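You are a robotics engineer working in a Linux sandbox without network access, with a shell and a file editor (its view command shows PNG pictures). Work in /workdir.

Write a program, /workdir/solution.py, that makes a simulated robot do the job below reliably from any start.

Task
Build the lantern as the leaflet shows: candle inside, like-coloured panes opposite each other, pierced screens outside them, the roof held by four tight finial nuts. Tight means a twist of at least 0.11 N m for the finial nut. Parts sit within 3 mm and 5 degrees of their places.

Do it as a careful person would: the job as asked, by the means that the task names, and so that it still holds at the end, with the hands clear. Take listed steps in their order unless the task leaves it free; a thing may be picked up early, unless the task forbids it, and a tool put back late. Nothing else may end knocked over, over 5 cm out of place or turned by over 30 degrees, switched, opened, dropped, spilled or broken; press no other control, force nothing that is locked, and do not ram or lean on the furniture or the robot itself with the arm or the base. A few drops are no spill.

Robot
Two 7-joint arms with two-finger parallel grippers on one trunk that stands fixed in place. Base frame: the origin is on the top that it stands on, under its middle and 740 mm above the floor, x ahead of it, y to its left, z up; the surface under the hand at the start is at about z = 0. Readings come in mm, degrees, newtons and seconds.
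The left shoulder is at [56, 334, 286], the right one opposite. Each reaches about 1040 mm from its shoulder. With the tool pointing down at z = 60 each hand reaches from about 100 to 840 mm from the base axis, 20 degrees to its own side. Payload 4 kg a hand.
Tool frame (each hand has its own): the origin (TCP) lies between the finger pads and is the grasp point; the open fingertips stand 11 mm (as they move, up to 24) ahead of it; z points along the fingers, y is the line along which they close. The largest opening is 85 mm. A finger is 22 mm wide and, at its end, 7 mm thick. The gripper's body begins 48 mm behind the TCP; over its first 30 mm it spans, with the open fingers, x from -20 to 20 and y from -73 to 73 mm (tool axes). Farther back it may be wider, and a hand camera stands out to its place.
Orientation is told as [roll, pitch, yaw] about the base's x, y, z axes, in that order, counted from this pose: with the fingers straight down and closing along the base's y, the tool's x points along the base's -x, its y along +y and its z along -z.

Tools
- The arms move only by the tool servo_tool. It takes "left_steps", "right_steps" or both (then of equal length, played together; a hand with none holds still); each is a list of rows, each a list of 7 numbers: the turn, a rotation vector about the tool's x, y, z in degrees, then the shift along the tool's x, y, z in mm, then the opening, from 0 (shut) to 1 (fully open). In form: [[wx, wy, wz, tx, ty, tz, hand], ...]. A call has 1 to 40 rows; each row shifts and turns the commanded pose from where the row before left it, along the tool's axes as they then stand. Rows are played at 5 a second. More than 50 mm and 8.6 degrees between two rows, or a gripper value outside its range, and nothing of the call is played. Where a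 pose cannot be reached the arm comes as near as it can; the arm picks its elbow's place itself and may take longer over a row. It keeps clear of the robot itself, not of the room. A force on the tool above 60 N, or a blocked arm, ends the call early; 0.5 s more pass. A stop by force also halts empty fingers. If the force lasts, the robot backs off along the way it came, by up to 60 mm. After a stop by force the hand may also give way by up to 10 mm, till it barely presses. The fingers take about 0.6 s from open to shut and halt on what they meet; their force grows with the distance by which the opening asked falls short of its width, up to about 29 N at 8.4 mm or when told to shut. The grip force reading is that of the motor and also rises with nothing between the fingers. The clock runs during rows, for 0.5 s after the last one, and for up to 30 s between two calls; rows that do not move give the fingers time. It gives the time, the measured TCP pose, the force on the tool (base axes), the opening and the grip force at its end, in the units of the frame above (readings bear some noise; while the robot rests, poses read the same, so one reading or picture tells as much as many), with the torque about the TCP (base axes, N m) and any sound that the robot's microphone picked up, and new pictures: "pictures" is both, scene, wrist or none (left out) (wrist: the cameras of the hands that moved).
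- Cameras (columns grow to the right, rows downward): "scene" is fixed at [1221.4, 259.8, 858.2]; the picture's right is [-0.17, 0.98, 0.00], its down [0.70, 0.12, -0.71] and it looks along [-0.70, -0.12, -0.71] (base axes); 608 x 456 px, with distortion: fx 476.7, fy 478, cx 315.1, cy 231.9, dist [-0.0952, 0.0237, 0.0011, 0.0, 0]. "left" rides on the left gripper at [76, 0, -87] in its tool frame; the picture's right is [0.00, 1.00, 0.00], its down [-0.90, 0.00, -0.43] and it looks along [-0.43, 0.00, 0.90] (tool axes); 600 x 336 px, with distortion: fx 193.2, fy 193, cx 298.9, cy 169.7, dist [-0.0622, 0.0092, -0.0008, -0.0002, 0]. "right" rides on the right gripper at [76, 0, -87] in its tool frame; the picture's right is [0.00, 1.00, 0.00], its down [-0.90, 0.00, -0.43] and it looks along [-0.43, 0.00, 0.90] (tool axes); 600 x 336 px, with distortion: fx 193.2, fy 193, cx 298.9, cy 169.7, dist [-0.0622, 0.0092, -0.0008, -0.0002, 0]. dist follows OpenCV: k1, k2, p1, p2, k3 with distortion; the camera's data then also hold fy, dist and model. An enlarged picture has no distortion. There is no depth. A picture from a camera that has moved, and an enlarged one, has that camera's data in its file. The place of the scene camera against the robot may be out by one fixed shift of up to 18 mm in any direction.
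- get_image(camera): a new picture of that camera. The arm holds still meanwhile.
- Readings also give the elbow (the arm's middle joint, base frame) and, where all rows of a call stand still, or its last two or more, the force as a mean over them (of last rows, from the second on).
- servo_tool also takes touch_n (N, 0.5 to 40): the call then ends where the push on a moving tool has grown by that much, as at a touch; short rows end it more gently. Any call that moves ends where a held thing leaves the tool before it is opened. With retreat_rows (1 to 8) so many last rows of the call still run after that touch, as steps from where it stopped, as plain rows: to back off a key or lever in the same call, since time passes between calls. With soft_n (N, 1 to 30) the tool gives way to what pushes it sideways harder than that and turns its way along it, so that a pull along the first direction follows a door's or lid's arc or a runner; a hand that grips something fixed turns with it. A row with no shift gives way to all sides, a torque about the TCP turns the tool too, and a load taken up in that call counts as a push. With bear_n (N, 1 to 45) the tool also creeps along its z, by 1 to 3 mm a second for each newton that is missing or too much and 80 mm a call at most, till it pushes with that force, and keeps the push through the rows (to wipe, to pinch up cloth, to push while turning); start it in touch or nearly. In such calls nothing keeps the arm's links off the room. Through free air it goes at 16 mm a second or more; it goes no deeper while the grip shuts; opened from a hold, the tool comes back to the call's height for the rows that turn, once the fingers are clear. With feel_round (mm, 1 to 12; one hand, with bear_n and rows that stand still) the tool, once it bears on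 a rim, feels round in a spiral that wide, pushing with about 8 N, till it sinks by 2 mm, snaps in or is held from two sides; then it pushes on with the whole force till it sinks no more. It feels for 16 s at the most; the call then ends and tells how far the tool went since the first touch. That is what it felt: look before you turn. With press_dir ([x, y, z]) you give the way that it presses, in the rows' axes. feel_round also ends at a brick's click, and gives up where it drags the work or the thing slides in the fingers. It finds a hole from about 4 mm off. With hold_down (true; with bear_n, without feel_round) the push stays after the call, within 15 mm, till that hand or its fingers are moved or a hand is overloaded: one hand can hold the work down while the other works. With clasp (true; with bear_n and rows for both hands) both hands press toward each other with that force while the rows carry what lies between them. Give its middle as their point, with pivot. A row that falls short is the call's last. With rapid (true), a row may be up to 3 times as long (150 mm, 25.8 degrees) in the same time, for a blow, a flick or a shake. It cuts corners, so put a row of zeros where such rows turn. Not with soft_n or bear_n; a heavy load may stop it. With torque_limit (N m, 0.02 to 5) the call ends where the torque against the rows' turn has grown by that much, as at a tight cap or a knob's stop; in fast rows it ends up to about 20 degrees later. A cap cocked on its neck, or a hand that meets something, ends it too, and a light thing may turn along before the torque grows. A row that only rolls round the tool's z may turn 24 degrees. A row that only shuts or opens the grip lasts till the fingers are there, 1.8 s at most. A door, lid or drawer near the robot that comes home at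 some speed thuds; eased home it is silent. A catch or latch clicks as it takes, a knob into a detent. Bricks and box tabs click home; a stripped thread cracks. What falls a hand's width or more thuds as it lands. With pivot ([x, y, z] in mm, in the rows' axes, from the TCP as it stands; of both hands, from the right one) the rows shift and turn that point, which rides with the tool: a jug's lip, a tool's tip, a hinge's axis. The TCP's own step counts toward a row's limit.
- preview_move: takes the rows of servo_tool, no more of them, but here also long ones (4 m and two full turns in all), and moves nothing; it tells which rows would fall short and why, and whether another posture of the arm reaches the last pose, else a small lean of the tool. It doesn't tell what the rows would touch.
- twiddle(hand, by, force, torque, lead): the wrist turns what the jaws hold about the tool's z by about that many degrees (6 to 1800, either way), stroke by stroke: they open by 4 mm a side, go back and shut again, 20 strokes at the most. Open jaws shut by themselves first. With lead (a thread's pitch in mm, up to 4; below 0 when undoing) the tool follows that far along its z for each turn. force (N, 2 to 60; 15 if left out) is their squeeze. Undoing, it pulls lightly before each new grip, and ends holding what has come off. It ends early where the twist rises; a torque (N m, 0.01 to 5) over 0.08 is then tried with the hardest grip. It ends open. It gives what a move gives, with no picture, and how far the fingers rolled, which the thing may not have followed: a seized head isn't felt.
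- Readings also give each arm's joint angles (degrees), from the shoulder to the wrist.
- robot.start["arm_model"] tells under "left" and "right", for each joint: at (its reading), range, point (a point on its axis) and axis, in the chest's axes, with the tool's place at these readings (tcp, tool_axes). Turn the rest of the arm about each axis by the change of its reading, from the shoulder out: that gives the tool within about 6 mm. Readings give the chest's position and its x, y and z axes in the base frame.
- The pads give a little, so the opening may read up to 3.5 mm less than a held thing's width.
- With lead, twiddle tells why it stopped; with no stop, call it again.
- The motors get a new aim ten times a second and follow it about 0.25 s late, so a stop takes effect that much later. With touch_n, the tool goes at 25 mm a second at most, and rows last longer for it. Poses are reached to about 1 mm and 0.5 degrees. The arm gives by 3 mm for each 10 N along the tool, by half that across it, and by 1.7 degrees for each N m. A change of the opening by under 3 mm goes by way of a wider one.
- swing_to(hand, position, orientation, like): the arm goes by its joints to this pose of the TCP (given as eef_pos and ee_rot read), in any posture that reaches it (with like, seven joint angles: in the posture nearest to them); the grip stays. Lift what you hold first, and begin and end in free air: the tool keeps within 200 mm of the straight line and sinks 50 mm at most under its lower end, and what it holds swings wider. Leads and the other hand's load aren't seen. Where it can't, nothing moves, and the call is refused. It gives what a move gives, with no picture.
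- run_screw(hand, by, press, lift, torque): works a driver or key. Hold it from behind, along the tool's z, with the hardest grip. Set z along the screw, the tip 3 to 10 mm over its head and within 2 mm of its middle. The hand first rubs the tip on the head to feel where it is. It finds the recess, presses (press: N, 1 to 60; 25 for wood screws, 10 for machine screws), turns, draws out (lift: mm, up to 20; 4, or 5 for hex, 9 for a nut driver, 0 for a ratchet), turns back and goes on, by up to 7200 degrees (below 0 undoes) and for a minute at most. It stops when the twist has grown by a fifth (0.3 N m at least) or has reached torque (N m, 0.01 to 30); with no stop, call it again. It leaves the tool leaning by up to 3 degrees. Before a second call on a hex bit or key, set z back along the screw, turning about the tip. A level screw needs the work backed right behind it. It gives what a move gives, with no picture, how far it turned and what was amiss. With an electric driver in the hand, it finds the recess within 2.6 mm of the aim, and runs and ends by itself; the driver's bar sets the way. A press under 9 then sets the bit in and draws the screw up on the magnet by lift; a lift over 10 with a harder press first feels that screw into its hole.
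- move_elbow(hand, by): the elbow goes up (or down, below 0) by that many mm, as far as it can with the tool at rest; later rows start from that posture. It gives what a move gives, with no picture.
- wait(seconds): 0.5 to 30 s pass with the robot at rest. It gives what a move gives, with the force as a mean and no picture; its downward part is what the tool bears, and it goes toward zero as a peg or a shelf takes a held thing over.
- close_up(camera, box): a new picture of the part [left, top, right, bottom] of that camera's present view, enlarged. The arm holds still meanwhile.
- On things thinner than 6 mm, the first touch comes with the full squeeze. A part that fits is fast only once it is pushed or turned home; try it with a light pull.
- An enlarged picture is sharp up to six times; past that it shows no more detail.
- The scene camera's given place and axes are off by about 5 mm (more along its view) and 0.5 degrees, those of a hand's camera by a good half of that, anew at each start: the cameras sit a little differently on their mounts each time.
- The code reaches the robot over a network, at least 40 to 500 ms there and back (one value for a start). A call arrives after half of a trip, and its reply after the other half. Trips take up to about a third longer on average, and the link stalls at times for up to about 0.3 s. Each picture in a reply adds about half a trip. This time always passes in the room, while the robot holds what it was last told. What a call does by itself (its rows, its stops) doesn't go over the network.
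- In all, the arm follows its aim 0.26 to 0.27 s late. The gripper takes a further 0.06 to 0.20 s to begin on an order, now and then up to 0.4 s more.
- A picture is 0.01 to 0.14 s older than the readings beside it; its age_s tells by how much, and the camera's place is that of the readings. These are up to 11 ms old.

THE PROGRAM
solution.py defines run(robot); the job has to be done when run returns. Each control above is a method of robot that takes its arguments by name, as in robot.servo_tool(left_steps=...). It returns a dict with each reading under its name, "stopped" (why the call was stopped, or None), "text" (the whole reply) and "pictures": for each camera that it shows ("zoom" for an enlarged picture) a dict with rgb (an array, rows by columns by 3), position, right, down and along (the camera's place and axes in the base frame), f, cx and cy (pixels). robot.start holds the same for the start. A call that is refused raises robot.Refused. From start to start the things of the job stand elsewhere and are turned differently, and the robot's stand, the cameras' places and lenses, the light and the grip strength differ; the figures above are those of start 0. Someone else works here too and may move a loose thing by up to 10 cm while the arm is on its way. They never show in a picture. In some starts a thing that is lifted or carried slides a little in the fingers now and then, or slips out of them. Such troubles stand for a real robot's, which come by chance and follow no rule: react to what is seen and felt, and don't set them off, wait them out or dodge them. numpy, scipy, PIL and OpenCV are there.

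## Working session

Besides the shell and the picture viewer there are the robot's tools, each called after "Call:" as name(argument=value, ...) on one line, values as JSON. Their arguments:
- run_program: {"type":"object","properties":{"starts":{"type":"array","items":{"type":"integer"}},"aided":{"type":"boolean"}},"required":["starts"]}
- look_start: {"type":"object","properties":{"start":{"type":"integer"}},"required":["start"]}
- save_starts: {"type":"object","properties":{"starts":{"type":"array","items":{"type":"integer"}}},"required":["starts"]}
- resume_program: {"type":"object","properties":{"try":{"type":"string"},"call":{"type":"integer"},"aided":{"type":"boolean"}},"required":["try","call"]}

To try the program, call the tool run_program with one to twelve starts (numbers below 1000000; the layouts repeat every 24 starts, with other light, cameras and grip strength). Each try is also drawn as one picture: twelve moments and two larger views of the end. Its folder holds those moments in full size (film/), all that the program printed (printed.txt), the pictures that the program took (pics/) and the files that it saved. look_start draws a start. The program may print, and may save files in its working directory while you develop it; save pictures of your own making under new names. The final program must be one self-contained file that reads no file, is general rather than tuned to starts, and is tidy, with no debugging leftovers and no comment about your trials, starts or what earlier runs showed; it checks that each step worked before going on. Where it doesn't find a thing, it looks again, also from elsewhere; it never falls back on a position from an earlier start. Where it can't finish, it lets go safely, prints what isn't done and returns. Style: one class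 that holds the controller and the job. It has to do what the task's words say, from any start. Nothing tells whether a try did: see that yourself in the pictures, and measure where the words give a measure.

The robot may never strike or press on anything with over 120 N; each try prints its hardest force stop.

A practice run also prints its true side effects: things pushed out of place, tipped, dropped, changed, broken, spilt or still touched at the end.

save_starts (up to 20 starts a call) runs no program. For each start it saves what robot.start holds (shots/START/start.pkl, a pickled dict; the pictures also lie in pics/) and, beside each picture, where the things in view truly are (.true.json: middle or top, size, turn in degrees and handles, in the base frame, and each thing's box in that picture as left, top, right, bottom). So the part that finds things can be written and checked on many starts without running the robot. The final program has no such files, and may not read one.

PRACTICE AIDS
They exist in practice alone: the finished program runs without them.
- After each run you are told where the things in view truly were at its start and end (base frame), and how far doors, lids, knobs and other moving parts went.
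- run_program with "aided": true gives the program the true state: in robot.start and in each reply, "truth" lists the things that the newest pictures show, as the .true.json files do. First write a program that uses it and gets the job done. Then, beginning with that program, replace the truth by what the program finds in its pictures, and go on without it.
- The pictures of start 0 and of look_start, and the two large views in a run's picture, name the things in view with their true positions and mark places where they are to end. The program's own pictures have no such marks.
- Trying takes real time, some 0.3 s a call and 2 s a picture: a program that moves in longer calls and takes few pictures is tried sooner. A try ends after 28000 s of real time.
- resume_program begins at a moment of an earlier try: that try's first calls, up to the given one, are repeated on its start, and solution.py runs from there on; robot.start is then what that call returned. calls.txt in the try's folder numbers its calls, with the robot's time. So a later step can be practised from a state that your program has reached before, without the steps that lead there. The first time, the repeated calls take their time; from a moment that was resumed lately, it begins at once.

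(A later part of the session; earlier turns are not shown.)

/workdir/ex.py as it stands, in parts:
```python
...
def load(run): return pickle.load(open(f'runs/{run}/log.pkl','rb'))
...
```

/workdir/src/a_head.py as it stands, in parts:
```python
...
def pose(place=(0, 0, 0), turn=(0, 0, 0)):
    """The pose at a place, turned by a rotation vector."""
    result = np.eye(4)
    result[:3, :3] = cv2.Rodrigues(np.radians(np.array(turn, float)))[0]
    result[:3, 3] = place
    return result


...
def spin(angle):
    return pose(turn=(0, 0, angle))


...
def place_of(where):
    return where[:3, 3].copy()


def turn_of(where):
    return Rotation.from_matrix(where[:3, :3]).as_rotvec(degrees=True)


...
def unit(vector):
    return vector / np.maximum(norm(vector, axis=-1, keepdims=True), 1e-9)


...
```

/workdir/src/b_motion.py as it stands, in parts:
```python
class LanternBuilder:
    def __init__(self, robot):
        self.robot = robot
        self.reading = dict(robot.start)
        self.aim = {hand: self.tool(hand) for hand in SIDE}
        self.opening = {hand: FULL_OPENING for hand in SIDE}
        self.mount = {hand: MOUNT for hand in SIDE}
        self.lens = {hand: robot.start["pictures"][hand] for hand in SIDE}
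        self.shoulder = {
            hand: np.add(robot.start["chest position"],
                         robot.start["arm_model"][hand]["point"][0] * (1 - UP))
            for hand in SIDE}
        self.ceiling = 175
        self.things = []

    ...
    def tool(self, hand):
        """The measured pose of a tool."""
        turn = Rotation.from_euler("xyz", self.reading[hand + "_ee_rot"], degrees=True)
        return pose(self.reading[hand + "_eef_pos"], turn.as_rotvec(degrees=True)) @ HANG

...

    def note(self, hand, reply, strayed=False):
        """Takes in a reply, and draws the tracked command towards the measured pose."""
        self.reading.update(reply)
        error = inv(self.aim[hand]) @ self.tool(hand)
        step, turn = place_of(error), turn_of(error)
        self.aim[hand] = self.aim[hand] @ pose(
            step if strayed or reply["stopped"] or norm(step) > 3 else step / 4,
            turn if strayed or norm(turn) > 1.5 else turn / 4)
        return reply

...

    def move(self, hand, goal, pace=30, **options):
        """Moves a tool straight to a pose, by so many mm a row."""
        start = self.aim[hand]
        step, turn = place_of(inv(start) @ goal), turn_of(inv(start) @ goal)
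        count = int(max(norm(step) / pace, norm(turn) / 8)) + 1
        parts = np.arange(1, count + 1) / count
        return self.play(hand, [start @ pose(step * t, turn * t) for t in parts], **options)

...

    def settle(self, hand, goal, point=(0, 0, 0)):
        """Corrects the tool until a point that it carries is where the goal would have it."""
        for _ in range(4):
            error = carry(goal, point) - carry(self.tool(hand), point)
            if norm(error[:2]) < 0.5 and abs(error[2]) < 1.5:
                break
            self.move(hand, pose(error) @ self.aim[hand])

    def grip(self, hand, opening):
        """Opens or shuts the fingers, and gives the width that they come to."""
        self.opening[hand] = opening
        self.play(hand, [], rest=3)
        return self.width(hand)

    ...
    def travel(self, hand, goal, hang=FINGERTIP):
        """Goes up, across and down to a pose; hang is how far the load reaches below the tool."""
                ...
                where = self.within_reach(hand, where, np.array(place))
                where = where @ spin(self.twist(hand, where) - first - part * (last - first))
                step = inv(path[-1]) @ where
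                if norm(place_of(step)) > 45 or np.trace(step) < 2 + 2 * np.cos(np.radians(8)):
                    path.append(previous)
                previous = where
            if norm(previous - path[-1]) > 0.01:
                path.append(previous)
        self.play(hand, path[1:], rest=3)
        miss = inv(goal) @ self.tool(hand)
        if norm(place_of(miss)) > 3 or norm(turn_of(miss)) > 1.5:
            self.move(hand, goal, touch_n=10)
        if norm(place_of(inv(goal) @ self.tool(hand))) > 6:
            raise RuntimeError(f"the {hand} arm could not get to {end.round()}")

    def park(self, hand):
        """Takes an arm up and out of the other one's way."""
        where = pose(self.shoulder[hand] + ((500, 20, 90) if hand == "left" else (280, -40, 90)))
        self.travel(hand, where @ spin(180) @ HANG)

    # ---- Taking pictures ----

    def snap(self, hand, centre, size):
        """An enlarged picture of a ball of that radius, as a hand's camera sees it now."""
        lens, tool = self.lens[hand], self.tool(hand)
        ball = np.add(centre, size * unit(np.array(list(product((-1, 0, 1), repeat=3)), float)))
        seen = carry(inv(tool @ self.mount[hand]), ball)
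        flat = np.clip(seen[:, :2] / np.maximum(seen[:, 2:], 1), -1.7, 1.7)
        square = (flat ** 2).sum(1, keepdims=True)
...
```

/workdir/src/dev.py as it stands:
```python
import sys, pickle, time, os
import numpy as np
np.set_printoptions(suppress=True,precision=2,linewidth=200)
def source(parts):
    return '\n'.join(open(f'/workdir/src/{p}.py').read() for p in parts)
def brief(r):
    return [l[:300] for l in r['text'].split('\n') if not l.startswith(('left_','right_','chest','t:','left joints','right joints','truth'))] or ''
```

```bash
cd /workdir; python3 -c "
import pickle,numpy as np
for s in range(24):
    st=pickle.load(open(f'shots/{s}/start.pkl','rb'))
    print(s,[(np.round(st[h+'_joint angles']).astype(int).tolist(),np.round(st[h+'_elbow']).astype(int).tolist(),st[h+'_ee_rot'][2]) for h in('left','right')])
"; cut -c1-200 runs/014_start6/out.txt | awk '{print}' | sed 's/ e \[.*J/ J/' | head -70
```

```text
0 [([-42, 36, -94, 101, 36, 83, 122], [231, 502, 628], 0.0), ([19, 11, -22, 88, 4, 82, 138], [136, -309, 701], 0.0)]
1 [([3, 9, -19, 90, 3, 81, 158], [120, 332, 702], 0.0), ([17, 22, -22, 80, 8, 79, 141], [215, -291, 677], 0.0)]
2 [([-45, 42, -94, 90, 42, 93, 132], [248, 534, 602], 0.0), ([22, 10, -19, 88, 3, 83, 139], [128, -308, 704], 0.0)]
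3 [([16, 2, -16, 91, 1, 87, 148], [78, 330, 706], 0.0), ([2, 23, -40, 86, 15, 76, 138], [223, -335, 676], 0.0)]
4 [([-54, 28, -100, 91, 27, 94, 134], [162, 493, 665], 0.0), ([-2, 22, -42, 87, 15, 77, 138], [214, -341, 675], 0.0)]
5 [([124, -32, 93, 98, 33, 82, 144], [190, 508, 646], 0.0), ([36, 17, -8, 87, 2, 76, 135], [163, -263, 691], 0.0)]
6 [([19, 0, -10, 93, 0, 87, 151], [64, 334, 707], 0.0), ([1, 21, -40, 81, 13, 83, 140], [211, -336, 680], 0.0)]
7 [([45, 30, 78, 91, -30, 83, -145], [221, 182, 646], 0.0), ([6, 22, -34, 84, 13, 77, 139], [214, -321, 675], 0.0)]
8 [([-44, 30, -80, 84, 29, 90, 146], [200, 478, 651], 0.0), ([36, 10, -2, 80, 0, 90, 142], [124, -289, 701], 0.0)]
9 [([7, 6, -29, 88, 3, 87, 144], [100, 332, 707], 0.0), ([-8, 16, -40, 88, 10, 80, 147], [168, -354, 689], 0.0)]
10 [([3, 6, -14, 89, 1, 85, 162], [104, 331, 705], 0.0), ([-4, 17, -40, 83, 11, 83, 144], [179, -344, 690], 0.0)]
11 [([-28, 34, -68, 86, 32, 81, 138], [260, 447, 636], 0.1), ([0, 20, -39, 84, 13, 80, 141], [201, -337, 680], 0.0)]
12 [([-49, 36, -89, 92, 37, 87, 139], [210, 527, 629], 0.1), ([46, 19, 2, 79, -1, 82, 135], [160, -232, 682], 0.0)]
13 [([125, -37, 81, 88, 37, 97, 139], [211, 526, 624], 0.0), ([27, 13, -16, 85, 3, 83, 137], [143, -293, 694], 0.0)]
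14 [([133, -30, 81, 90, 30, 94, 129], [206, 476, 652], 0.1), ([12, 35, -27, 67, 15, 82, 142], [293, -286, 634], 0.0)]
15 [([-69, 24, -22, 81, 9, 77, -134], [115, 490, 672], 0.0), ([30, 15, -14, 86, 4, 80, 135], [158, -279, 691], 0.0)]
16 [([-32, 35, -74, 87, 34, 83, 137], [257, 468, 633], 0.0), ([14, 6, -21, 88, 2, 86, 144], [100, -325, 704], 0.0)]
17 [([120, -32, 68, 93, 30, 98, 129], [180, 517, 644], 0.1), ([-1, 20, -39, 84, 12, 80, 141], [203, -339, 681], 0.0)]
18 [([26, 1, -4, 91, 0, 88, 150], [69, 330, 706], 0.0), ([-2, 22, -42, 87, 15, 76, 139], [214, -343, 678], 0.0)]
19 [([-33, 30, -70, 83, 28, 86, 144], [230, 450, 655], 0.1), ([-1, 18, -36, 85, 11, 81, 144], [186, -336, 686], 0.0)]
20 [([124, -26, 80, 92, 25, 92, 136], [169, 469, 670], 0.1), ([-2, 20, -39, 88, 12, 77, 142], [196, -340, 683], 0.0)]
21 [([123, -24, 81, 91, 24, 92, 138], [161, 462, 673], 0.0), ([11, 6, -25, 88, 2, 86, 144], [98, -329, 706], 0.0)]
22 [([-13, 15, -44, 91, 11, 79, 148], [157, 362, 694], 0.0), ([26, 12, -16, 85, 3, 83, 138], [140, -299, 694], 0.0)]
23 [([-4, 12, -31, 86, 6, 84, 152], [144, 342, 696], 0.0), ([14, 9, -26, 88, 4, 84, 140], [120, -324, 706], 0.0)]
7 r p [339.3, -369.4, 374.4] [-0.2, -0.2, -179.9] J [-20  -4 -10  98  -1  86  10] tw -8 el [29.9, -324.5, 705.6] [  29. -415.  697.] 
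8 r p [339.2, -369.4, 374.4] [-0.2, -0.2, -179.9] J [-20  -4 -10  98  -1  86  10] tw -8 el [29.9, -324.5, 705.6] [  29. -415.  697.] ['right hand out of reach
14 l p [561.2, 351.4, 375.1] [0.0, 0.0, -180.0] J [ 8 27 19 60 -9 95  9] tw 9 el [248.9, 310.6, 661.6] [251. 397. 655.] 
16 l p [561.1, 351.4, 375.3] [0.0, 0.0, -180.0] J [ 8 27 19 60 -9 95  9] tw 9 el [250.7, 309.0, 661.4] [251. 397. 655.] ['left hand out of reach, approached as far 
18 l p [357.0, 395.6, 386.9] [0.1, -0.2, -168.0] J [ 9 -2 21 94  1 88  0] tw 16 el [47.5, 341.2, 708.0] [ 44. 414. 698.] 
19 l p [357.9, 392.6, 382.6] [0.1, -0.2, -168.0] J [ 9 -2 20 94  1 88  0] tw 16 el [49.6, 337.2, 706.2] [ 44. 414. 698.] 
22 l p [514.2, 425.0, 380.0] [0.1, -0.2, -168.0] J [ 4 22 26 68 -9 93  8] tw 12 el [217.3, 325.6, 675.6] [200. 426. 671.] 
23 l p [513.1, 426.1, 383.3] [0.1, -0.1, -168.0] J [ 4 21 26 67 -9 93  8] tw 12 el [216.3, 326.8, 676.4] [200. 426. 671.] 
26 l p [653.4, 456.9, 378.6] [0.0, 3.7, -168.1] J [ -6  43  24  30 -17 105   6] tw 5 el [346.3, 365.8, 590.6] [343. 419. 584.] 
29 l p [651.2, 179.9, 378.9] [-0.1, 3.6, 165.9] J [ 19  44  20  28 -15 105   5] tw 5 el [340.3, 240.5, 587.6] [353. 286. 584.] 
32 l p [524.2, -62.4, 377.8] [-0.2, 3.4, 140.2] J [ 44  44  14  29 -10 105   3] tw 5 el [272.8, 132.1, 587.5] [304. 162. 584.] 
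35 l p [414.1, 32.6, 380.2] [0.0, 0.2, 140.1] J [50 20 16 68 -6 92  5] tw 12 el [159.2, 219.1, 678.6] [222. 279. 671.] 
36 l p [417.3, 31.5, 383.2] [0.0, 0.2, 140.2] J [50 21 16 67 -6 93  5] tw 12 el [164.9, 218.7, 677.4] [222. 279. 671.] 
39 l p [511.5, 217.3, 388.0] [0.0, 0.0, 165.9] J [29 22 25 66 -9 94  8] tw 12 el [199.2, 257.8, 673.8] [228. 355. 671.] 
40 l p [509.1, 217.3, 382.5] [0.1, 0.0, 165.9] J [29 21 25 68 -9 93  8] tw 12 el [199.0, 259.3, 679.2] [228. 355. 671.] 
42 l p [358.1, 254.4, 381.2] [0.1, 0.0, 166.0] J [35 -2 21 94  0 87  0] tw 16 el [58.5, 342.1, 707.5] [ 82. 413. 698.] 
44 l p [354.0, 257.0, 382.3] [0.0, 0.0, 165.9] J [35 -2 21 95  1 87 -1] tw 16 el [52.0, 343.7, 705.3] [ 82. 413. 698.] 
46 l p [289.9, 134.8, 380.8] [0.0, -0.1, 140.0] J [47 -2  6 95  0 87  0] tw 16 el [55.1, 343.6, 702.6] [116. 395. 698.] 
47 l p [293.4, 135.0, 383.5] [0.0, -0.1, 140.0] J [47 -2  7 94  0 88  0] tw 16 el [58.6, 341.4, 702.9] [116. 395. 698.] 
52 l p [392.1, 115.6, 213.7] [0.1, -0.3, 36.2] J [ 36  17   4 104  -1  59 112] tw -91 el [166.0, 259.9, 684.5] [225. 332. 673.] 
57 l p [312.6, 154.8, 304.5] [-0.1, 0.0, 144.8] J [ 46   1  12 106   0  73   1] tw 18 el [69.8, 329.5, 709.2] [128. 397. 696.] 
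59 l p [391.1, 104.4, 211.7] [-0.1, 0.0, 144.8] J [ 47  18  17 104  -6  59   8] tw 20 el [154.7, 233.1, 683.2] [229. 324. 671.] 
60 l p [388.5, 100.1, 207.3] [-0.1, 0.0, 144.8] J [ 48  19  17 104  -6  58   7] tw 20 el [156.2, 233.9, 684.5] [229. 324. 671.] 
65 l p [354.7, 58.6, 244.4] [-0.1, 0.0, -111.2] J [ 71  18  38 100 -12  66 -98] tw 129 el [109.5, 205.3, 684.1] [211. 314. 678.] 
66 l p [356.6, 63.7, 247.8] [0.0, 0.0, -111.2] J [ 70  18  38 100 -12  66 -98] tw 129 el [108.8, 207.7, 688.0] [211. 314. 678.] 
70 l p [654.4, 282.9, 270.2] [-0.2, -0.1, 175.4] J [ 3 42 -4 51  3 87 -1] tw 9 el [343.5, 321.9, 596.4] [349. 358. 590.] 
71 l p [651.8, 279.5, 268.5] [-0.2, -0.1, 175.4] J [ 3 42 -4 52  3 86 -2] tw 9 el [342.1, 318.6, 600.9] [349. 358. 590.] 
74 l p [681.3, 380.4, 264.9] [0.0, -0.1, -175.5] J [-5 47 -1 42  1 91  0] tw 7 el [367.6, 361.6, 570.9] [371. 396. 562.] 
75 l p [684.1, 380.8, 269.1] [0.0, 0.0, -175.6] J [-5 48 -1 40  1 92  0] tw 7 el [371.9, 362.1, 567.6] [371. 396. 562.] 
77 l p [638.8, 475.0, 268.5] [0.0, -0.2, -165.9] J [-14  42   0  51   0  87   0] tw 9 el [333.4, 405.2, 597.0] [324. 450. 590.] 
81 l p [759.6, 387.5, 109.9] [0.4, 0.6, -152.5] J [ -4  66   3  30  -3  83 -22] tw 28 el [446.4, 362.5, 452.0] [443. 391. 448.] 
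86 l p [458.2, -25.6, 269.6] [0.0, 0.1, 138.6] J [ 34  33 -13  69   7  79  -6] tw 13 el [249.5, 204.9, 636.8] [276. 228. 632.] 
87 l p [456.9, -22.3, 267.8] [0.0, 0.1, 138.6] J [ 34  33 -13  70   7  78  -5] tw 13 el [247.8, 209.2, 638.5] [276. 228. 632.] 
90 l p [543.1, 38.8, 268.6] [0.1, -0.1, 148.8] J [ 26  38 -10  61   6  82  -4] tw 11 el [292.9, 221.7, 623.6] [310. 250. 615.] 
91 l p [538.8, 39.5, 268.8] [0.1, -0.1, 148.8] J [ 26  37 -10  62   6  82  -4] tw 11 el [287.1, 223.7, 621.8] [310. 250. 615.] 
93 l p [552.9, 143.7, 265.7] [-0.1, -0.1, 159.2] J [17 32 -7 71  4 78 -3] tw 13 el [276.9, 271.9, 646.6] [298. 312. 632.] 
94 l p [557.2, 141.5, 268.6] [-0.1, -0.2, 159.1] J [17 33 -7 69  4 79 -3] tw 13 el [275.4, 269.8, 639.3] [298. 312. 632.] 
98 l p [609.8, -3.0, 87.6] [0.0, -0.1, -154.4] J [ 32  57   3  56  -3  68 -55] tw 68 el [361.5, 147.4, 512.4] [390. 197. 511.] 
100 l p [603.9, 1.4, 85.6] [0.0, -0.1, -154.4] J [ 32  56   3  58  -3  66 -55] tw 68 el [357.5, 149.8, 522.9] [390. 197. 511.] 
104 l p [537.6, 90.8, 266.4] [-0.1, 0.3, 153.7] J [ 21  33 -10  69   6  78  -4] tw 12 el [271.3, 255.1, 638.5] [302. 283. 627.] 
105 l p [544.3, 88.5, 267.5] [-0.1, 0.3, 153.7] J [ 21  34 -10  68   6  79  -4] tw 12 el [279.5, 252.1, 632.6] [302. 283. 627.] 
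107 l p [612.7, 171.4, 268.4] [0.0, -0.1, 163.7] J [13 39 -6 58  4 84 -2] tw 11 el [319.4, 277.9, 611.1] [329. 313. 608.] 
108 l p [607.5, 169.6, 267.9] [0.0, 0.0, 163.7] J [13 38 -6 59  4 83 -2] tw 11 el [314.0, 273.7, 616.0] [329. 313. 608.] 
111 l p [597.1, 271.8, 266.3] [0.1, 0.0, 173.7] J [ 4 34 -4 68  2 79 -1] tw 12 el [294.6, 320.5, 636.6] [303. 371. 627.] 
114 l p [677.2, 150.6, 92.6] [0.2, 0.1, 155.8] J [13 57 -6 55  6 68  5] tw 2 el [404.7, 252.8, 518.7] [416. 282. 505.] 
115 l p [681.8, 148.5, 92.4] [0.2, 0.0, 155.8] J [14 58 -6 53  6 69  5] tw 2 el [405.0, 252.4, 511.2] [416. 282. 505.] 
119 l p [632.4, 68.0, 270.1] [-0.2, 0.1, 155.7] J [23 49 -6 39  5 93 -2] tw 7 el [350.7, 213.3, 562.8] [365. 236. 560.] 
120 l p [633.6, 71.1, 267.8] [-0.2, 0.1, 155.7] J [22 49 -6 39  5 92 -2] tw 7 el [355.1, 216.7, 564.4] [365. 236. 560.] 
122 l p [699.7, 154.8, 264.1] [0.0, 1.4, 164.6] J [14 55 -4 26  4 97 -1] tw 5 el [395.9, 251.6, 526.9] [400. 266. 526.] 
125 l p [686.9, 259.9, 267.8] [0.1, -0.2, 173.5] J [ 5 49 -3 38  2 93 -1] tw 7 el [377.9, 303.6, 559.9] [379. 335. 560.] 
129 l p [761.3, 135.4, 84.1] [-2.7, 3.8, 129.4] J [14 69 -8 30  8 77 33] tw -30 el [443.9, 240.2, 437.3] [448. 253. 429.] 
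133 l p [731.3, 88.9, 255.5] [0.0, 10.1, 160.1] J [19 56 -4 28  4 86 -1] tw 5 el [392.2, 225.8, 523.1] [397. 238. 521.] 
136 l p [802.5, 176.3, 249.8] [0.2, 17.3, 168.1] J [11 57 -3 27  3 78  0] tw 5 el [410.1, 267.4, 514.7] [412. 287. 513.] 
138 l p [772.3, 286.8, 254.2] [-0.2, 10.2, 176.3] J [ 3 56 -2 28  2 86  0] tw 5 el [404.9, 317.5, 524.7] [409. 337. 521.] 
143 l p [829.7, 168.7, 80.5] [-10.4, 11.0, 124.8] J [10 70 -7 29  8 66 40] tw -37 el [448.8, 264.4, 430.5] [454. 278. 425.] 
148 l p [492.1, 178.3, 266.4] [0.0, -0.1, 160.7] J [15 23 -6 86  2 72 -2] tw 15 el [216.3, 293.9, 673.7] [244. 352. 664.] 
150 l p [543.8, 269.6, 267.6] [0.0, -0.1, 172.8] J [ 6 26 -2 80  1 74  0] tw 14 el [246.6, 316.3, 661.8] [259. 382. 653.] 
152 l p [516.6, 370.6, 266.9] [-0.1, -0.1, -175.2] J [-3 22  3 86 -1 72  1] tw 15 el [220.1, 345.3, 675.3] [219. 424. 664.] 
156 l p [616.6, 259.3, 143.0] [-0.1, -0.2, -171.3] J [  8  42   2  75  -2  63 -15] tw 30 el [342.6, 295.4, 597.6] [355. 366. 583.] 
157 l p [618.3, 260.3, 136.6] [-0.1, -0.2, -171.3] J [  8  43   2  75  -2  62 -15] tw 30 el [345.5, 296.2, 595.6] [355. 366. 583.] 
160 l p [561.8, 353.5, 373.4] [0.0, 0.0, -179.9] J [-2 27  1 60 -1 94  3] tw 9 el [247.3, 342.1, 661.2] [251. 397. 655.] 
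161 l p [559.7, 349.5, 375.2] [0.0, 0.1, -179.9] J [-2 26  1 60  0 94  3] tw 9 el [249.0, 340.8, 663.2] [251. 397. 655.] 
164 r p [210.5, -241.9, 381.3] [0.1, 0.0, -150.3] J [ -8 -22 -21 107  -8  93  18] tw -17 el [-98.4, -311.7, 677.0] [  -2. -474.  676.] 
166 r p [340.2, -165.0, 381.0] [0.1, 0.0, -149.8] J [ -4   3 -37  90   2  87  -2] tw -16 el [78.7, -339.9, 704.5] [ 120. -392.  697.] 
168 r p [341.4, -168.2, 383.7] [0.1, 0.0, -149.8] J [ -5   3 -36  90   2  88  -1] tw -16 el [74.9, -336.7, 705.6] [ 120. -392.  697.] 
170 r p [213.0, -46.1, 382.6] [0.1, -0.2, -117.9] J [ 13   4 -52  90   3  88  -3] tw -16 el [86.3, -332.3, 708.1] [ 144. -351.  697.] 
173 r p [140.1, -177.3, 383.5] [0.1, 0.0, -117.9] J [  8 -24 -28 107 -11  95  27] tw -17 el [-112.1, -362.9, 667.3] [  84. -485.  676.] 
178 r p [369.9, 126.0, 216.2] [0.0, 0.0, 128.1] J [  41   40  -29   70   19   74 -121] tw -121 el [266.9, -159.8, 608.6] [ 261. -154.  611.] 
180 r p [367.9, 128.8, 212.7] [0.0, 0.0, 128.2] J [  41   40  -29   70   19   74 -121] tw -121 el [267.6, -155.3, 606.6] [ 261. -154.  611.] 
184 r p [327.2, 48.8, 301.4] [-0.1, 0.2, -125.7] J [ 20  34 -62  79  29  84 -26] tw -14 el [275.3, -262.0, 638.5] [ 217. -240.  666.] 
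```

```bash
cd /workdir; cut -c1-100 runs/014_start6/out.txt | sed 's/ J .*//' | head -60; sed -n 1,12p runs/014_start6/calls.txt | cut -c1-300
```

```text
7 r p [339.3, -369.4, 374.4] [-0.2, -0.2, -179.9] e [-0.7 -0.5  1.3] [ 0.2 -0.2 -0.1]
8 r p [339.2, -369.4, 374.4] [-0.2, -0.2, -179.9] e [-0.62 -0.37  0.98] [ 0.15 -0.15 -0.07]
14 l p [561.2, 351.4, 375.1] [0.0, 0.0, -180.0] e [ 1.2 -1.3  0.6] [-0. -0. -0.]
16 l p [561.1, 351.4, 375.3] [0.0, 0.0, -180.0] e [ 0.8  -0.97  0.25] [-0. -0. -0.]
18 l p [357.0, 395.6, 386.9] [0.1, -0.2, -168.0] e [ 0.13 -2.32 -3.9 ] [-0.1 -0.2 -0. ]
19 l p [357.9, 392.6, 382.6] [0.1, -0.2, -168.0] e [0.38 0.8  0.4 ] [-0.1 -0.2 -0. ]
22 l p [514.2, 425.0, 380.0] [0.1, -0.2, -168.0] e [0.01 1.61 3.  ] [-0.1 -0.2 -0. ]
23 l p [513.1, 426.1, 383.3] [0.1, -0.1, -168.0] e [-0.84  0.3  -0.3 ] [-0.1 -0.1 -0. ]
26 l p [653.4, 456.9, 378.6] [0.0, 3.7, -168.1] e [-2.65 -0.65 -0.24] [-0.01  0.2   0.1 ]
29 l p [651.2, 179.9, 378.9] [-0.1, 3.6, 165.9] e [ 0.54  2.71 -0.34] [0.09 0.1  0.1 ]
32 l p [524.2, -62.4, 377.8] [-0.2, 3.4, 140.2] e [-1.6   2.29  0.63] [ 0.21 -0.1  -0.2 ]
35 l p [414.1, 32.6, 380.2] [0.0, 0.2, 140.1] e [-1.51  0.29  2.8 ] [ 0.   0.2 -0.1]
36 l p [417.3, 31.5, 383.2] [0.0, 0.2, 140.2] e [ 1.64 -0.93 -0.2 ] [ 0.   0.2 -0.2]
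39 l p [511.5, 217.3, 388.0] [0.0, 0.0, 165.9] e [ 1.38  0.22 -5.  ] [-0.   0.   0.1]
40 l p [509.1, 217.3, 382.5] [0.1, 0.0, 165.9] e [-0.95  0.8   0.5 ] [-0.1 -0.   0.1]
42 l p [358.1, 254.4, 381.2] [0.1, 0.0, 166.0] e [3.56 1.33 1.8 ] [-0.1 -0.  -0. ]
44 l p [354.0, 257.0, 382.3] [0.0, 0.0, 165.9] e [-1.05 -0.2   0.7 ] [0.  0.  0.1]
46 l p [289.9, 134.8, 380.8] [0.0, -0.1, 140.0] e [-2.35  1.83  2.2 ] [-0.  -0.1 -0. ]
47 l p [293.4, 135.0, 383.5] [0.0, -0.1, 140.0] e [ 0.2  -0.57 -0.5 ] [ 0.  -0.1  0. ]
52 l p [392.1, 115.6, 213.7] [0.1, -0.3, 36.2] e [-1.42  1.92 -0.7 ] [-0.1  -0.3  -0.23]
57 l p [312.6, 154.8, 304.5] [-0.1, 0.0, 144.8] e [ 1.4  -1.25 -1.5 ] [0.1  0.   0.21]
59 l p [391.1, 104.4, 211.7] [-0.1, 0.0, 144.8] e [-0.39 -4.97 -3.7 ] [0.1  0.   0.21]
60 l p [388.5, 100.1, 207.3] [-0.1, 0.0, 144.8] e [-0.05  0.04  0.7 ] [0.1  0.   0.21]
65 l p [354.7, 58.6, 244.4] [-0.1, 0.0, -111.2] e [-4.42  0.32  3.6 ] [ 0.1  -0.   -0.06]
66 l p [356.6, 63.7, 247.8] [0.0, 0.0, -111.2] e [1.03 0.24 0.2 ] [-0.    0.   -0.06]
70 l p [654.4, 282.9, 270.2] [-0.2, -0.1, 175.4] e [ 0.88 -2.52 -2.2 ] [ 0.2  -0.1  -0.18]
71 l p [651.8, 279.5, 268.5] [-0.2, -0.1, 175.4] e [-1.42  1.08 -0.5 ] [ 0.2  -0.1  -0.18]
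74 l p [681.3, 380.4, 264.9] [0.0, -0.1, -175.5] e [-2.98  0.2   3.1 ] [ 0.   -0.1   0.15]
75 l p [684.1, 380.8, 269.1] [0.0, 0.0, -175.6] e [-0.15  0.03 -1.1 ] [ 0.   -0.    0.25]
77 l p [638.8, 475.0, 268.5] [0.0, -0.2, -165.9] e [ 1.28  0.23 -0.5 ] [-0.   -0.2  -0.02]
81 l p [759.6, 387.5, 109.9] [0.4, 0.6, -152.5] e [ 0.58 -0.33  2.1 ] [-0.21  0.14 -0.09]
86 l p [458.2, -25.6, 269.6] [0.0, 0.1, 138.6] e [ 2.71  1.25 -1.6 ] [ 0.    0.1  -0.24]
87 l p [456.9, -22.3, 267.8] [0.0, 0.1, 138.6] e [-0.45 -0.36  0.2 ] [ 0.    0.1  -0.24]
90 l p [543.1, 38.8, 268.6] [0.1, -0.1, 148.8] e [ 2.95 -1.12 -0.6 ] [-0.1 -0.1 -0. ]
91 l p [538.8, 39.5, 268.8] [0.1, -0.1, 148.8] e [-1.09  0.51 -0.8 ] [-0.1 -0.1 -0. ]
93 l p [552.9, 143.7, 265.7] [-0.1, -0.1, 159.2] e [-4.25 -0.47  2.3 ] [ 0.1  -0.1   0.03]
94 l p [557.2, 141.5, 268.6] [-0.1, -0.2, 159.1] e [ 0.55  0.07 -0.6 ] [ 0.1  -0.2   0.13]
98 l p [609.8, -3.0, 87.6] [0.0, -0.1, -154.4] e [ 3.02  4.79 -2.6 ] [ 0.   -0.1   0.13]
100 l p [603.9, 1.4, 85.6] [0.0, -0.1, -154.4] e [-0.38 -1.74 -0.6 ] [ 0.   -0.1   0.13]
104 l p [537.6, 90.8, 266.4] [-0.1, 0.3, 153.7] e [-6.56  0.76  1.6 ] [ 0.1   0.3  -0.23]
105 l p [544.3, 88.5, 267.5] [-0.1, 0.3, 153.7] e [ 0.46 -0.18  0.5 ] [ 0.1   0.3  -0.23]
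107 l p [612.7, 171.4, 268.4] [0.0, -0.1, 163.7] e [ 4.16 -2.38 -0.4 ] [ 0.   -0.1   0.04]
108 l p [607.5, 169.6, 267.9] [0.0, 0.0, 163.7] e [-0.33  0.8   0.1 ] [0.   0.   0.04]
111 l p [597.1, 271.8, 266.3] [0.1, 0.0, 173.7] e [-0.51  1.99  1.7 ] [-0.1  -0.    0.32]
114 l p [677.2, 150.6, 92.6] [0.2, 0.1, 155.8] e [-4.12  0.11  0.4 ] [-0.2   0.1  -0.14]
115 l p [681.8, 148.5, 92.4] [0.2, 0.0, 155.8] e [0.93 0.13 0.6 ] [-0.2   0.   -0.14]
119 l p [632.4, 68.0, 270.1] [-0.2, 0.1, 155.7] e [ 1.55  2.5  -2.1 ] [ 0.2   0.1  -0.08]
120 l p [633.6, 71.1, 267.8] [-0.2, 0.1, 155.7] e [ 1.36 -0.81  0.2 ] [ 0.2   0.1  -0.08]
122 l p [699.7, 154.8, 264.1] [0.0, 1.4, 164.6] e [ 1.58 -0.7   1.98] [-0.   -0.1   0.01]
125 l p [686.9, 259.9, 267.8] [0.1, -0.2, 173.5] e [ 2.82 -0.08  0.2 ] [-0.1 -0.2  0.1]
129 l p [761.3, 135.4, 84.1] [-2.7, 3.8, 129.4] e [-0.76  2.55  0.52] [0.11 0.12 0.17]
133 l p [731.3, 88.9, 255.5] [0.0, 10.1, 160.1] e [ 1.12 -2.6   0.83] [ 0.01  0.1  -0.07]
136 l p [802.5, 176.3, 249.8] [0.2, 17.3, 168.1] e [ 0.81 -1.   -0.4 ] [-0.24 -0.2   0.12]
138 l p [772.3, 286.8, 254.2] [-0.2, 10.2, 176.3] e [ 1.19 -1.32  2.16] [0.18 0.2  0.11]
143 l p [829.7, 168.7, 80.5] [-10.4, 11.0, 124.8] e [0.65 0.61 2.21] [ 0.15 -0.01 -0.35]
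148 l p [492.1, 178.3, 266.4] [0.0, -0.1, 160.7] e [0.14 2.44 1.6 ] [ 0.   -0.1   0.25]
150 l p [543.8, 269.6, 267.6] [0.0, -0.1, 172.8] e [ 1.18 -0.28  0.4 ] [ 0.   -0.1   0.04]
152 l p [516.6, 370.6, 266.9] [-0.1, -0.1, -175.2] e [ 0.54 -2.7   1.1 ] [ 0.1  -0.1  -0.07]
156 l p [616.6, 259.3, 143.0] [-0.1, -0.2, -171.3] e [-1.49  0.48 -5.  ] [ 0.1  -0.2  -0.18]
157 l p [618.3, 260.3, 136.6] [-0.1, -0.2, -171.3] e [ 0.34 -0.25  1.4 ] [ 0.1  -0.2  -0.18]
1 6.8 s servo_tool
2 7.8 s move_elbow
3 14.4 s servo_tool
4 15.5 s move_elbow
5 18.0 s servo_tool
6 19.1 s servo_tool
7 19.3 s close_up
8 21.8 s servo_tool
9 22.9 s servo_tool
10 23.0 s close_up
11 25.6 s servo_tool
12 25.7 s close_up
```

```bash
cd /workdir; cp solution.py collect.py; for r in 014_start1 014_start2; do python3 - <<E
import re,numpy as np
e=[np.linalg.norm(np.array(re.search(r' e \[(.*?)\]',l).group(1).split(),float)) for l in open('runs/$r/out.txt') if ' e [' in l]
print(np.round(e,1))
E
done
cat > solution.py <<'E'
import sys; sys.path.insert(0,'/workdir/src')
from dev import *
exec(source(['a_head','b_motion']))
def run(robot):
    b=LanternBuilder(robot); b.ceiling=330; b.park('right'); b.park('left')
    def go(rows,tag):
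        global A
        for r in rows: A=A@pose(r[3:6],r[:3])
        r=robot.servo_tool(left_steps=rows); b.reading.update(r); e=place_of(b.tool('left'))-place_of(A)
        r=robot.wait(seconds=1); b.reading.update(r); print(tag,e.round(1),(place_of(b.tool('left'))-place_of(A)).round(1))
    global A
    A=b.aim['left']
    z=[[0,0,0,0,0,0,1]]
    for n,d,rest in ((5,44,3),(5,44,1),(10,22,1),(6,36.,1),(20,11,1)):
        for s in (-1,1,-1,1): go([[0,0,0,0,s*d,0,1]]*n+z*rest,(n,d,rest))
    for s in (-1,1,-1,1): go([[0,0,s*5,0,s*40,0,1]]*5+z,'turn')
    for s in (-1,1,-1,1): go([[0,0,0,0,s*40,0,1]]*5+[[1e-15,0,0,1e-14,0,0,1]],'eps')
E
```

```text
[0.9 0.8 0.9 0.7 2.3 4.  1.5 2.2 4.8 0.7 3.8 1.4 3.6 0.8 2.8 3.9 1.5 6.8
 2.  2.9 1.9 3.7 1.6 3.2 1.3 3.8 0.8 3.3 1.  3.3 1.6 3.4 1.1 4.4 0.5 0.5
 0.9 3.6 1.5 3.4 1.9 2.6 2.4 2.7 4.2 1.2 1.6 3.3 1.2 1.5 2.5 1.6 3.9 0.6
 4.2 1.2 5.1 1.1 1.1 0.9 5.  1.1 2.9 2.8 1.  1.3 0.7 0.9 2.4 3.9 2.4 3.7
 1.2 2.7 1.2 1.1 2.  2.5]
[1.4 1.1 1.1 0.6 2.  0.6 1.9 0.9 2.3 1.1 2.5 1.4 1.1 1.7 1.  1.7 1.9 2.
 0.7 1.  1.2 1.2 0.7 0.3 1.8 3.9 1.3 2.5 2.5 1.6 2.  0.9 1.6 1.6 1.3 3.
 1.6 2.3 0.7 2.  1.2 2.3 1.1 3.  2.1 2.2 3.1 1.3 1.5 2.3 0.7 0.9 1.2 2.
 2.3 1.  1.2]
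```

Call:
run_program(starts=[6], aided=true)

```text
start 6: the program ran to its end; ended at 133 s after 58 calls; force stops 0; side effects: none; picture: runs/015_start6/film.png
truly, at the start (base frame, mm): lantern frame middle [373.0, 111.0, 80.0], turned -161.0 degrees; pierced screen middle [254.0, -237.0, 70.0], turned -50.0 degrees; pierced screen middle [294.0, -204.0, 70.0], turned -50.0 degrees; pierced screen middle [334.0, -171.0, 70.0], turned -50.0 degrees; pierced screen middle [375.0, -138.0, 70.0], turned -50.0 degrees; orange pane middle [172.0, -136.0, 70.0], turned -50.0 degrees; purple pane middle [212.0, -103.0, 70.0], turned -50.0 degrees; orange pane middle [252.0, -70.0, 70.0], turned -50.0 degrees; purple pane middle [293.0, -37.0, 70.0], turned -50.0 degrees; pillar candle middle [760.0, 387.0, 22.0], turned 130.0 degrees; lantern roof middle [618.0, 260.0, 48.0], turned 42.0 degrees; finial nut middle [605.0, 0.0, 15.0], turned 13.0 degrees; finial nut middle [681.0, 149.0, 23.0], turned -136.0 degrees; finial nut middle [769.0, 135.0, 15.0], turned 133.0 degrees; finial nut middle [847.0, 166.0, 15.0], turned 94.0 degrees; lantern sheet board middle [274.0, -137.0, 15.0], turned 40.0 degrees
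truly, at the end (base frame, mm): lantern frame middle [373.0, 111.0, 80.0], turned -161.0 degrees; pierced screen middle [254.0, -237.0, 70.0], turned -50.0 degrees; pierced screen middle [294.0, -204.0, 70.0], turned -50.0 degrees; pierced screen middle [334.0, -171.0, 70.0], turned -50.0 degrees; pierced screen middle [375.0, -138.0, 70.0], turned -50.0 degrees; orange pane middle [172.0, -136.0, 70.0], turned -50.0 degrees; purple pane middle [212.0, -103.0, 70.0], turned -50.0 degrees; orange pane middle [252.0, -70.0, 70.0], turned -50.0 degrees; purple pane middle [293.0, -37.0, 70.0], turned -50.0 degrees; pillar candle middle [760.0, 387.0, 22.0], turned 130.0 degrees; lantern roof middle [618.0, 260.0, 48.0], turned 42.0 degrees; finial nut middle [605.0, 0.0, 15.0], turned 13.0 degrees; finial nut middle [681.0, 149.0, 23.0], turned -136.0 degrees; finial nut middle [769.0, 135.0, 15.0], turned 133.0 degrees; finial nut middle [847.0, 166.0, 15.0], turned 94.0 degrees; lantern leaflet middle [471.0, 487.0, 133.0], turned 57.0 degrees
(5, 44, 3) [-0.2  2.9  3.5] [-0.2  2.8  3.5]
(5, 44, 3) [1.2 0.1 3.4] [1.2 0.1 3.4]
(5, 44, 3) [-0.4  2.8 -1.4] [-0.4  2.7 -1.3]
(5, 44, 3) [-1.2  1.  -0.5] [-1.1  1.  -0.5]
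(5, 44, 1) [-3.2  1.3  1.2] [-3.1  1.2  1.2]
(5, 44, 1) [-2.6 -1.9  0.8] [-2.7 -1.9  0.8]
(5, 44, 1) [-5.7 -1.9 -0.7] [-5.6 -2.3 -0.5]
(5, 44, 1) [-2.   1.4 -2.8] [-2.   1.6 -2.8]
(10, 22, 1) [0.4 0.9 0.9] [0.4 0.6 1.1]
(10, 22, 1) [-1.  -0.2  1.2] [-0.9  0.1  1.1]
(10, 22, 1) [-1.4 -0.2 -0.2] [-1.4 -0.4  0. ]
(10, 22, 1) [-0.  -0.3  1.1] [-0.  -0.3  1.1]
(6, 36.0, 1) [-1.3 -3.3  1. ] [-1.3 -3.1  1. ]
(6, 36.0, 1) [-2.7 -0.9  1.6] [-2.6 -0.5  1.4]
(6, 36.0, 1) [-0.8 -2.3  0.8] [-0.7 -2.8  0.8]
(6, 36.0, 1) [ 2.7 -1.3 -3.3] [ 2.7 -1.  -3.3]
(20, 11, 1) [-0.2 -0.7 -0.6] [-0.2 -0.9 -0.4]
(20, 11, 1) [-1.   0.2 -0.3] [-0.9  0.3 -0.5]
(20, 11, 1) [-0.9 -0.7  0.5] [-0.8 -0.9  0.7]
(20, 11, 1) [-0.3  0.6  0.7] [-0.3  0.9  0.7]
turn [-0.7 -2.5 -1.6] [-0.5 -2.8 -1.5]
turn [-1.7  1.2  0.3] [-1.7  1.3  0.4]
turn [ 2.   0.3 -1.6] [ 2.1  0.2 -1.7]
turn [-2.3 -1.7 -2.6] [-2.3 -1.3 -2.6]
eps [ 0.1 -2.5  1.5] [ 0.1 -3.   1.6]
eps [1.2 1.2 3.2] [1.2 1.2 3.2]
eps [ 1.1  2.8 -2.3] [ 1.1  2.4 -2.2]
eps [ 0.7 -0.4 -0.3] [ 0.7  0.1 -0.4]
```

```bash
cd /workdir; cat > solution.py <<'E'
import sys; sys.path.insert(0,'/workdir/src')
from dev import *
exec(source(['a_head','b_motion']))
def run(robot):
    sys.stdout=open('out.txt','w',buffering=1)
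    b=LanternBuilder(robot)
    global A
    A=b.tool('left')
    def go(rows,**k):
        global A
        for r in rows: A=A@pose(r[3:6],r[:3])
        r=robot.servo_tool(left_steps=rows,**k); b.reading.update(r); return (place_of(b.tool('left'))-place_of(A)).round(1)
    z=[[0,0,0,0,0,0,1]]
    go([[0,0,0,-20,0,0,1]]*6+z)
    for d,n in((1,5),(2,5),(5,4),(10,3)):
      for s in (1,-1,1,-1):
        print(d,n,go([[0,0,0,0,s*44,0,1]]*4+z),*[go([[0,0,0,0,0,s*d,1]]*n+z) for i in range(5)])
    for tail in ([20,10,5],[20,10,10,5,5,2,2],[10]*5,[2]*10):
        print(tail,*[go([[0,0,0,0,s*44,0,1]]*4+[[0,0,0,0,s*d,0,1] for d in tail]+z) for s in (1,-1)*3])
E
```

```text
(no output)
```

Call:
run_program(starts=[6])

```text
start 6: the program ran to its end; ended at 242 s after 121 calls; force stops 0; side effects: none; picture: runs/016_start6/film.png
truly, at the start (base frame, mm): lantern frame middle [373.0, 111.0, 80.0], turned -161.0 degrees; pierced screen middle [254.0, -237.0, 70.0], turned -50.0 degrees; pierced screen middle [294.0, -204.0, 70.0], turned -50.0 degrees; pierced screen middle [334.0, -171.0, 70.0], turned -50.0 degrees; pierced screen middle [375.0, -138.0, 70.0], turned -50.0 degrees; orange pane middle [172.0, -136.0, 70.0], turned -50.0 degrees; purple pane middle [212.0, -103.0, 70.0], turned -50.0 degrees; orange pane middle [252.0, -70.0, 70.0], turned -50.0 degrees; purple pane middle [293.0, -37.0, 70.0], turned -50.0 degrees; pillar candle middle [760.0, 387.0, 22.0], turned 130.0 degrees; lantern roof middle [618.0, 260.0, 48.0], turned 42.0 degrees; finial nut middle [605.0, 0.0, 15.0], turned 13.0 degrees; finial nut middle [681.0, 149.0, 23.0], turned -136.0 degrees; finial nut middle [769.0, 135.0, 15.0], turned 133.0 degrees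; finial nut middle [847.0, 166.0, 15.0], turned 94.0 degrees; lantern sheet board middle [274.0, -137.0, 15.0], turned 40.0 degrees
truly, at the end (base frame, mm): lantern frame middle [373.0, 111.0, 80.0], turned -161.0 degrees; pierced screen middle [254.0, -237.0, 70.0], turned -50.0 degrees; pierced screen middle [294.0, -204.0, 70.0], turned -50.0 degrees; pierced screen middle [334.0, -171.0, 70.0], turned -50.0 degrees; pierced screen middle [375.0, -138.0, 70.0], turned -50.0 degrees; orange pane middle [172.0, -136.0, 70.0], turned -50.0 degrees; purple pane middle [212.0, -103.0, 70.0], turned -50.0 degrees; orange pane middle [252.0, -70.0, 70.0], turned -50.0 degrees; purple pane middle [293.0, -37.0, 70.0], turned -50.0 degrees; pillar candle middle [760.0, 387.0, 22.0], turned 130.0 degrees; lantern roof middle [618.0, 260.0, 48.0], turned 42.0 degrees; finial nut middle [605.0, 0.0, 15.0], turned 13.0 degrees; finial nut middle [681.0, 149.0, 23.0], turned -136.0 degrees; finial nut middle [769.0, 135.0, 15.0], turned 133.0 degrees; finial nut middle [847.0, 166.0, 15.0], turned 94.0 degrees; lantern sheet board middle [274.0, -137.0, 15.0], turned 40.0 degrees
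```

```bash
cd /workdir; cat runs/016_start6/out.txt
```

```text
1 5 [-1.1  2.3  1.9] [0.  1.1 1.4] [0.  0.4 0.8] [ 0.1  0.4 -0.4] [-0.8  0.1  0.1] [-0.5  0.  -0.1]
1 5 [-1.6 -1.4 -1.3] [-1.8 -0.8 -0.2] [-0.7  0.4 -1.5] [ 0.4 -0.2  0.5] [-0.5  0.   0.3] [ 0.  -0.4  0.8]
1 5 [ 1.5 -1.   0.6] [-0.1 -0.3 -0.2] [-1.1 -0.3 -0.5] [ 0.2 -1.4  0.1] [ 0.  -0.2 -0.2] [0.5 0.1 0.2]
1 5 [0.1 3.2 0.8] [0.1 0.8 0.7] [-1.1  0.6 -0.6] [ 0.1 -0.2 -1.1] [-0.3  0.2  0.1] [ 0.8  0.4 -0.8]
2 5 [-3.8 -0.1 -3.1] [ 0.  -1.2  0.1] [0.  0.2 0.8] [ 0.1  0.5 -0.9] [ 0.4  0.3 -0.5] [-0.7 -0.3 -0.1]
2 5 [1.3 0.5 2.1] [-0.2  0.6  0.8] [-0.2  0.6  0.6] [-0.4  0.4  0.8] [-0.1 -0.4 -0.3] [0.4 0.1 0. ]
2 5 [-3.   0.2 -0.3] [-1.4 -0.2 -0.2] [ 0.4 -0.3 -0.3] [ 0.5 -0.2 -0.3] [-0.4 -0.3  0.3] [-1.1 -0.1  0.3]
2 5 [-1.6  0.1  0.9] [-0.2  0.2  0.6] [-0.4  0.5 -0.8] [-1.2 -0.1 -0.9] [-0.5 -0.2  0.9] [ 0.7 -1.   0.3]
5 4 [ 1.6 -1.6  2.2] [ 0.7 -0.8  1.6] [ 0.7  0.2 -0.6] [-0.1  1.2  0.4] [-0.6 -0.2  0. ] [ 0.1  1.2 -0.2]
5 4 [ 0.6  2.1 -2.8] [ 0.5  0.6 -0.2] [ 0.4  0.  -0.2] [0.3 0.2 0. ] [-0.2  0.4 -0.1] [-0.3  0.6 -0.7]
5 4 [-0.9  3.3 -0.3] [-0.5  0.2 -0.7] [-0.5  0.4 -1.4] [-0.8  0.6 -1.3] [ 0.1 -0.6  0.2] [1.  0.  0.1]
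5 4 [ 0.  -0.1 -1. ] [-0.5  0.4 -0.1] [ 0.3 -0.6  1.1] [ 0.   0.7 -0.9] [-0.1 -0.2 -0.8] [ 0.1  0.3 -0.6]
10 3 [-2.7  0.3  0.1] [-1.1 -0.1 -0.3] [-0.7 -0.2 -1.2] [-0.2  0.9 -1.2] [-1.1 -0.6 -0.4] [ 0.1 -1.   1.3]
10 3 [0.7 1.  1.1] [ 0.1  0.5 -0.2] [-0.2 -0.1 -1. ] [-0.9 -0.4 -0.9] [-0.7 -0.3 -0.5] [-0.9  0.1 -0.6]
10 3 [-0.8  2.  -1.5] [-1.  1. -1.] [-0.5  1.  -1.5] [-1.4  0.7 -0.1] [-0.9  1.1 -0.5] [-0.6 -0.5  0.4]
10 3 [1.7 0.9 1.3] [-0.3 -0.6  0.5] [-0.9 -0.1  0. ] [ 0.2  2.4 -1.5] [ 0.7  1.3 -0.4] [0.  0.6 0.6]
[20, 10, 5] [ 0.2  1.5 -0.9] [ 0.4 -0.2 -0.8] [-0.2  1.4 -1.1] [ 0.2 -1.5 -1. ] [-0.9  0.4 -0.9] [-1.5 -1.1 -0.3]
[20, 10, 10, 5, 5, 2, 2] [-0.2  0.2 -0.3] [-0.4 -1.2 -0.2] [-0.7  0.7 -0.4] [-0.5  0.2 -0.7] [ 0.  -0.2 -0.5] [-1.6  0.2 -0.6]
[10, 10, 10, 10, 10] [-1.2  0.3 -0.3] [ 0.6 -0.3 -0.6] [-0.3 -1.1  0.5] [ 0.  -0.1  0.6] [-1.   0.1  0.5] [-1.6  1.2 -0.9]
[2, 2, 2, 2, 2, 2, 2, 2, 2, 2] [0.1 0.2 0.5] [ 1.1  0.4 -0.3] [ 0.2 -1.7 -0.4] [0.  0.3 0.1] [ 0.9  0.1 -0.2] [1.  0.7 0.5]
```

```bash
cd /workdir; python3 - <<'E'
import re
s=open('src/b_motion.py').read()
a=s.index('    def note('); b=s.index('    def move(')
s=s[:a]+'''    def note(self, hand, reply, weight=None):
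        """Takes in a reply. Rows count from the commanded pose, which no reading
        tells: it is tracked by a weighted mean of the readings, begun anew after
        a call that moves the tool by itself."""
        self.reading.update(reply)
        error = inv(self.aim[hand]) @ self.tool(hand)
        if weight is None or "out of reach" in reply["text"] or norm(place_of(error)) > 12:
            self.trust[hand], weight = 0, 0.3
        if weight:
            self.trust[hand] = 0.85 * self.trust[hand] + weight
            gain = weight / self.trust[hand]
            self.aim[hand] = self.aim[hand] @ pose(place_of(error) * gain, turn_of(error) * gain)
        return reply

    def play(self, hand, path, rest=1, **options):
        """Moves a tool through poses; tells whether it got to the end unstopped."""
        path = list(path)
        path += [path[-1] if path else self.aim[hand]] * rest
        for first in range(0, len(path), 40):
            poses = [self.aim[hand], *path[first:first + 40]]
            steps = [inv(a) @ b for a, b in zip(poses, poses[1:])]
            rows = [[*turn_of(step).tolist(), *place_of(step).tolist(),
                     float(self.opening[hand] / FULL_OPENING)] for step in steps]
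            reply = self.robot.servo_tool(**{hand + "_steps": rows}, **options)
            self.reading.update(reply)
            pace = max(norm(row[3:6]) for row in rows)
            self.aim[hand] = poses[-1]
            if reply["stopped"]:
                line = unit(place_of(poses[-1]) - place_of(poses[0]))
                short = (place_of(self.tool(hand)) - place_of(poses[-1])) @ line
                self.aim[hand] = pose(line * short) @ poses[-1]
                self.note(hand, reply, 0 if "touch_n" in options else None)
                return False
            weight = 0 if pace < 0.1 else 1 if "touch_n" in options else 1 / (1 + (pace / 15) ** 2)
            self.note(hand, reply, None if "bear_n" in options else weight)
        return True

'''+s[b:]
a=s.index('    def settle('); b=s.index('    def grip(')
s=s[:a]+s[b:]
a=s.index('        self.play(hand, path[1:], rest=3)'); b=s.index('    # ---- Taking')
s=s[:a]+'''        if not self.play(hand, path[1:], rest=2):
            raise RuntimeError(f"the {hand} arm was stopped on its way")
        if norm(place_of(inv(goal) @ self.tool(hand))) > 12:
            raise RuntimeError(f"the {hand} arm could not get to {end.round()}")

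    def park(self, hand):
        """Takes an arm up, out of the other one's way, and into its usual posture."""
        place = self.shoulder[hand] + ((380, 70, 90) if hand == "left" else (280, -40, 90))
        self.travel(hand, pose(place) @ spin(180) @ HANG)
        usual = [0, 0, 0, 95, 0, 85, 0]
        if np.abs(np.subtract(self.reading[hand + "_joint angles"], usual)).max() > 50:
            self.note(hand, self.robot.swing_to(
                hand=hand, position=place.tolist(), orientation=[0, 0, 180], like=usual))

'''+s[b:]
s=s.replace('''        self.opening = {''','''        self.trust = {hand: 1 for hand in SIDE}
        self.opening = {''')
open('src/b_motion.py','w').write(s)
s=open('collect.py').read()
s=s.replace("def note(s,h,r,strayed=False):","def note(s,h,r,weight=None):").replace("super().note(h,r,strayed)","super().note(h,r,weight)").replace("; b.note(h,robot.move_elbow(hand=h,by=100))","")
open('collect.py','w').write(s)
E
cp collect.py solution.py
```

```text
(no output)
```

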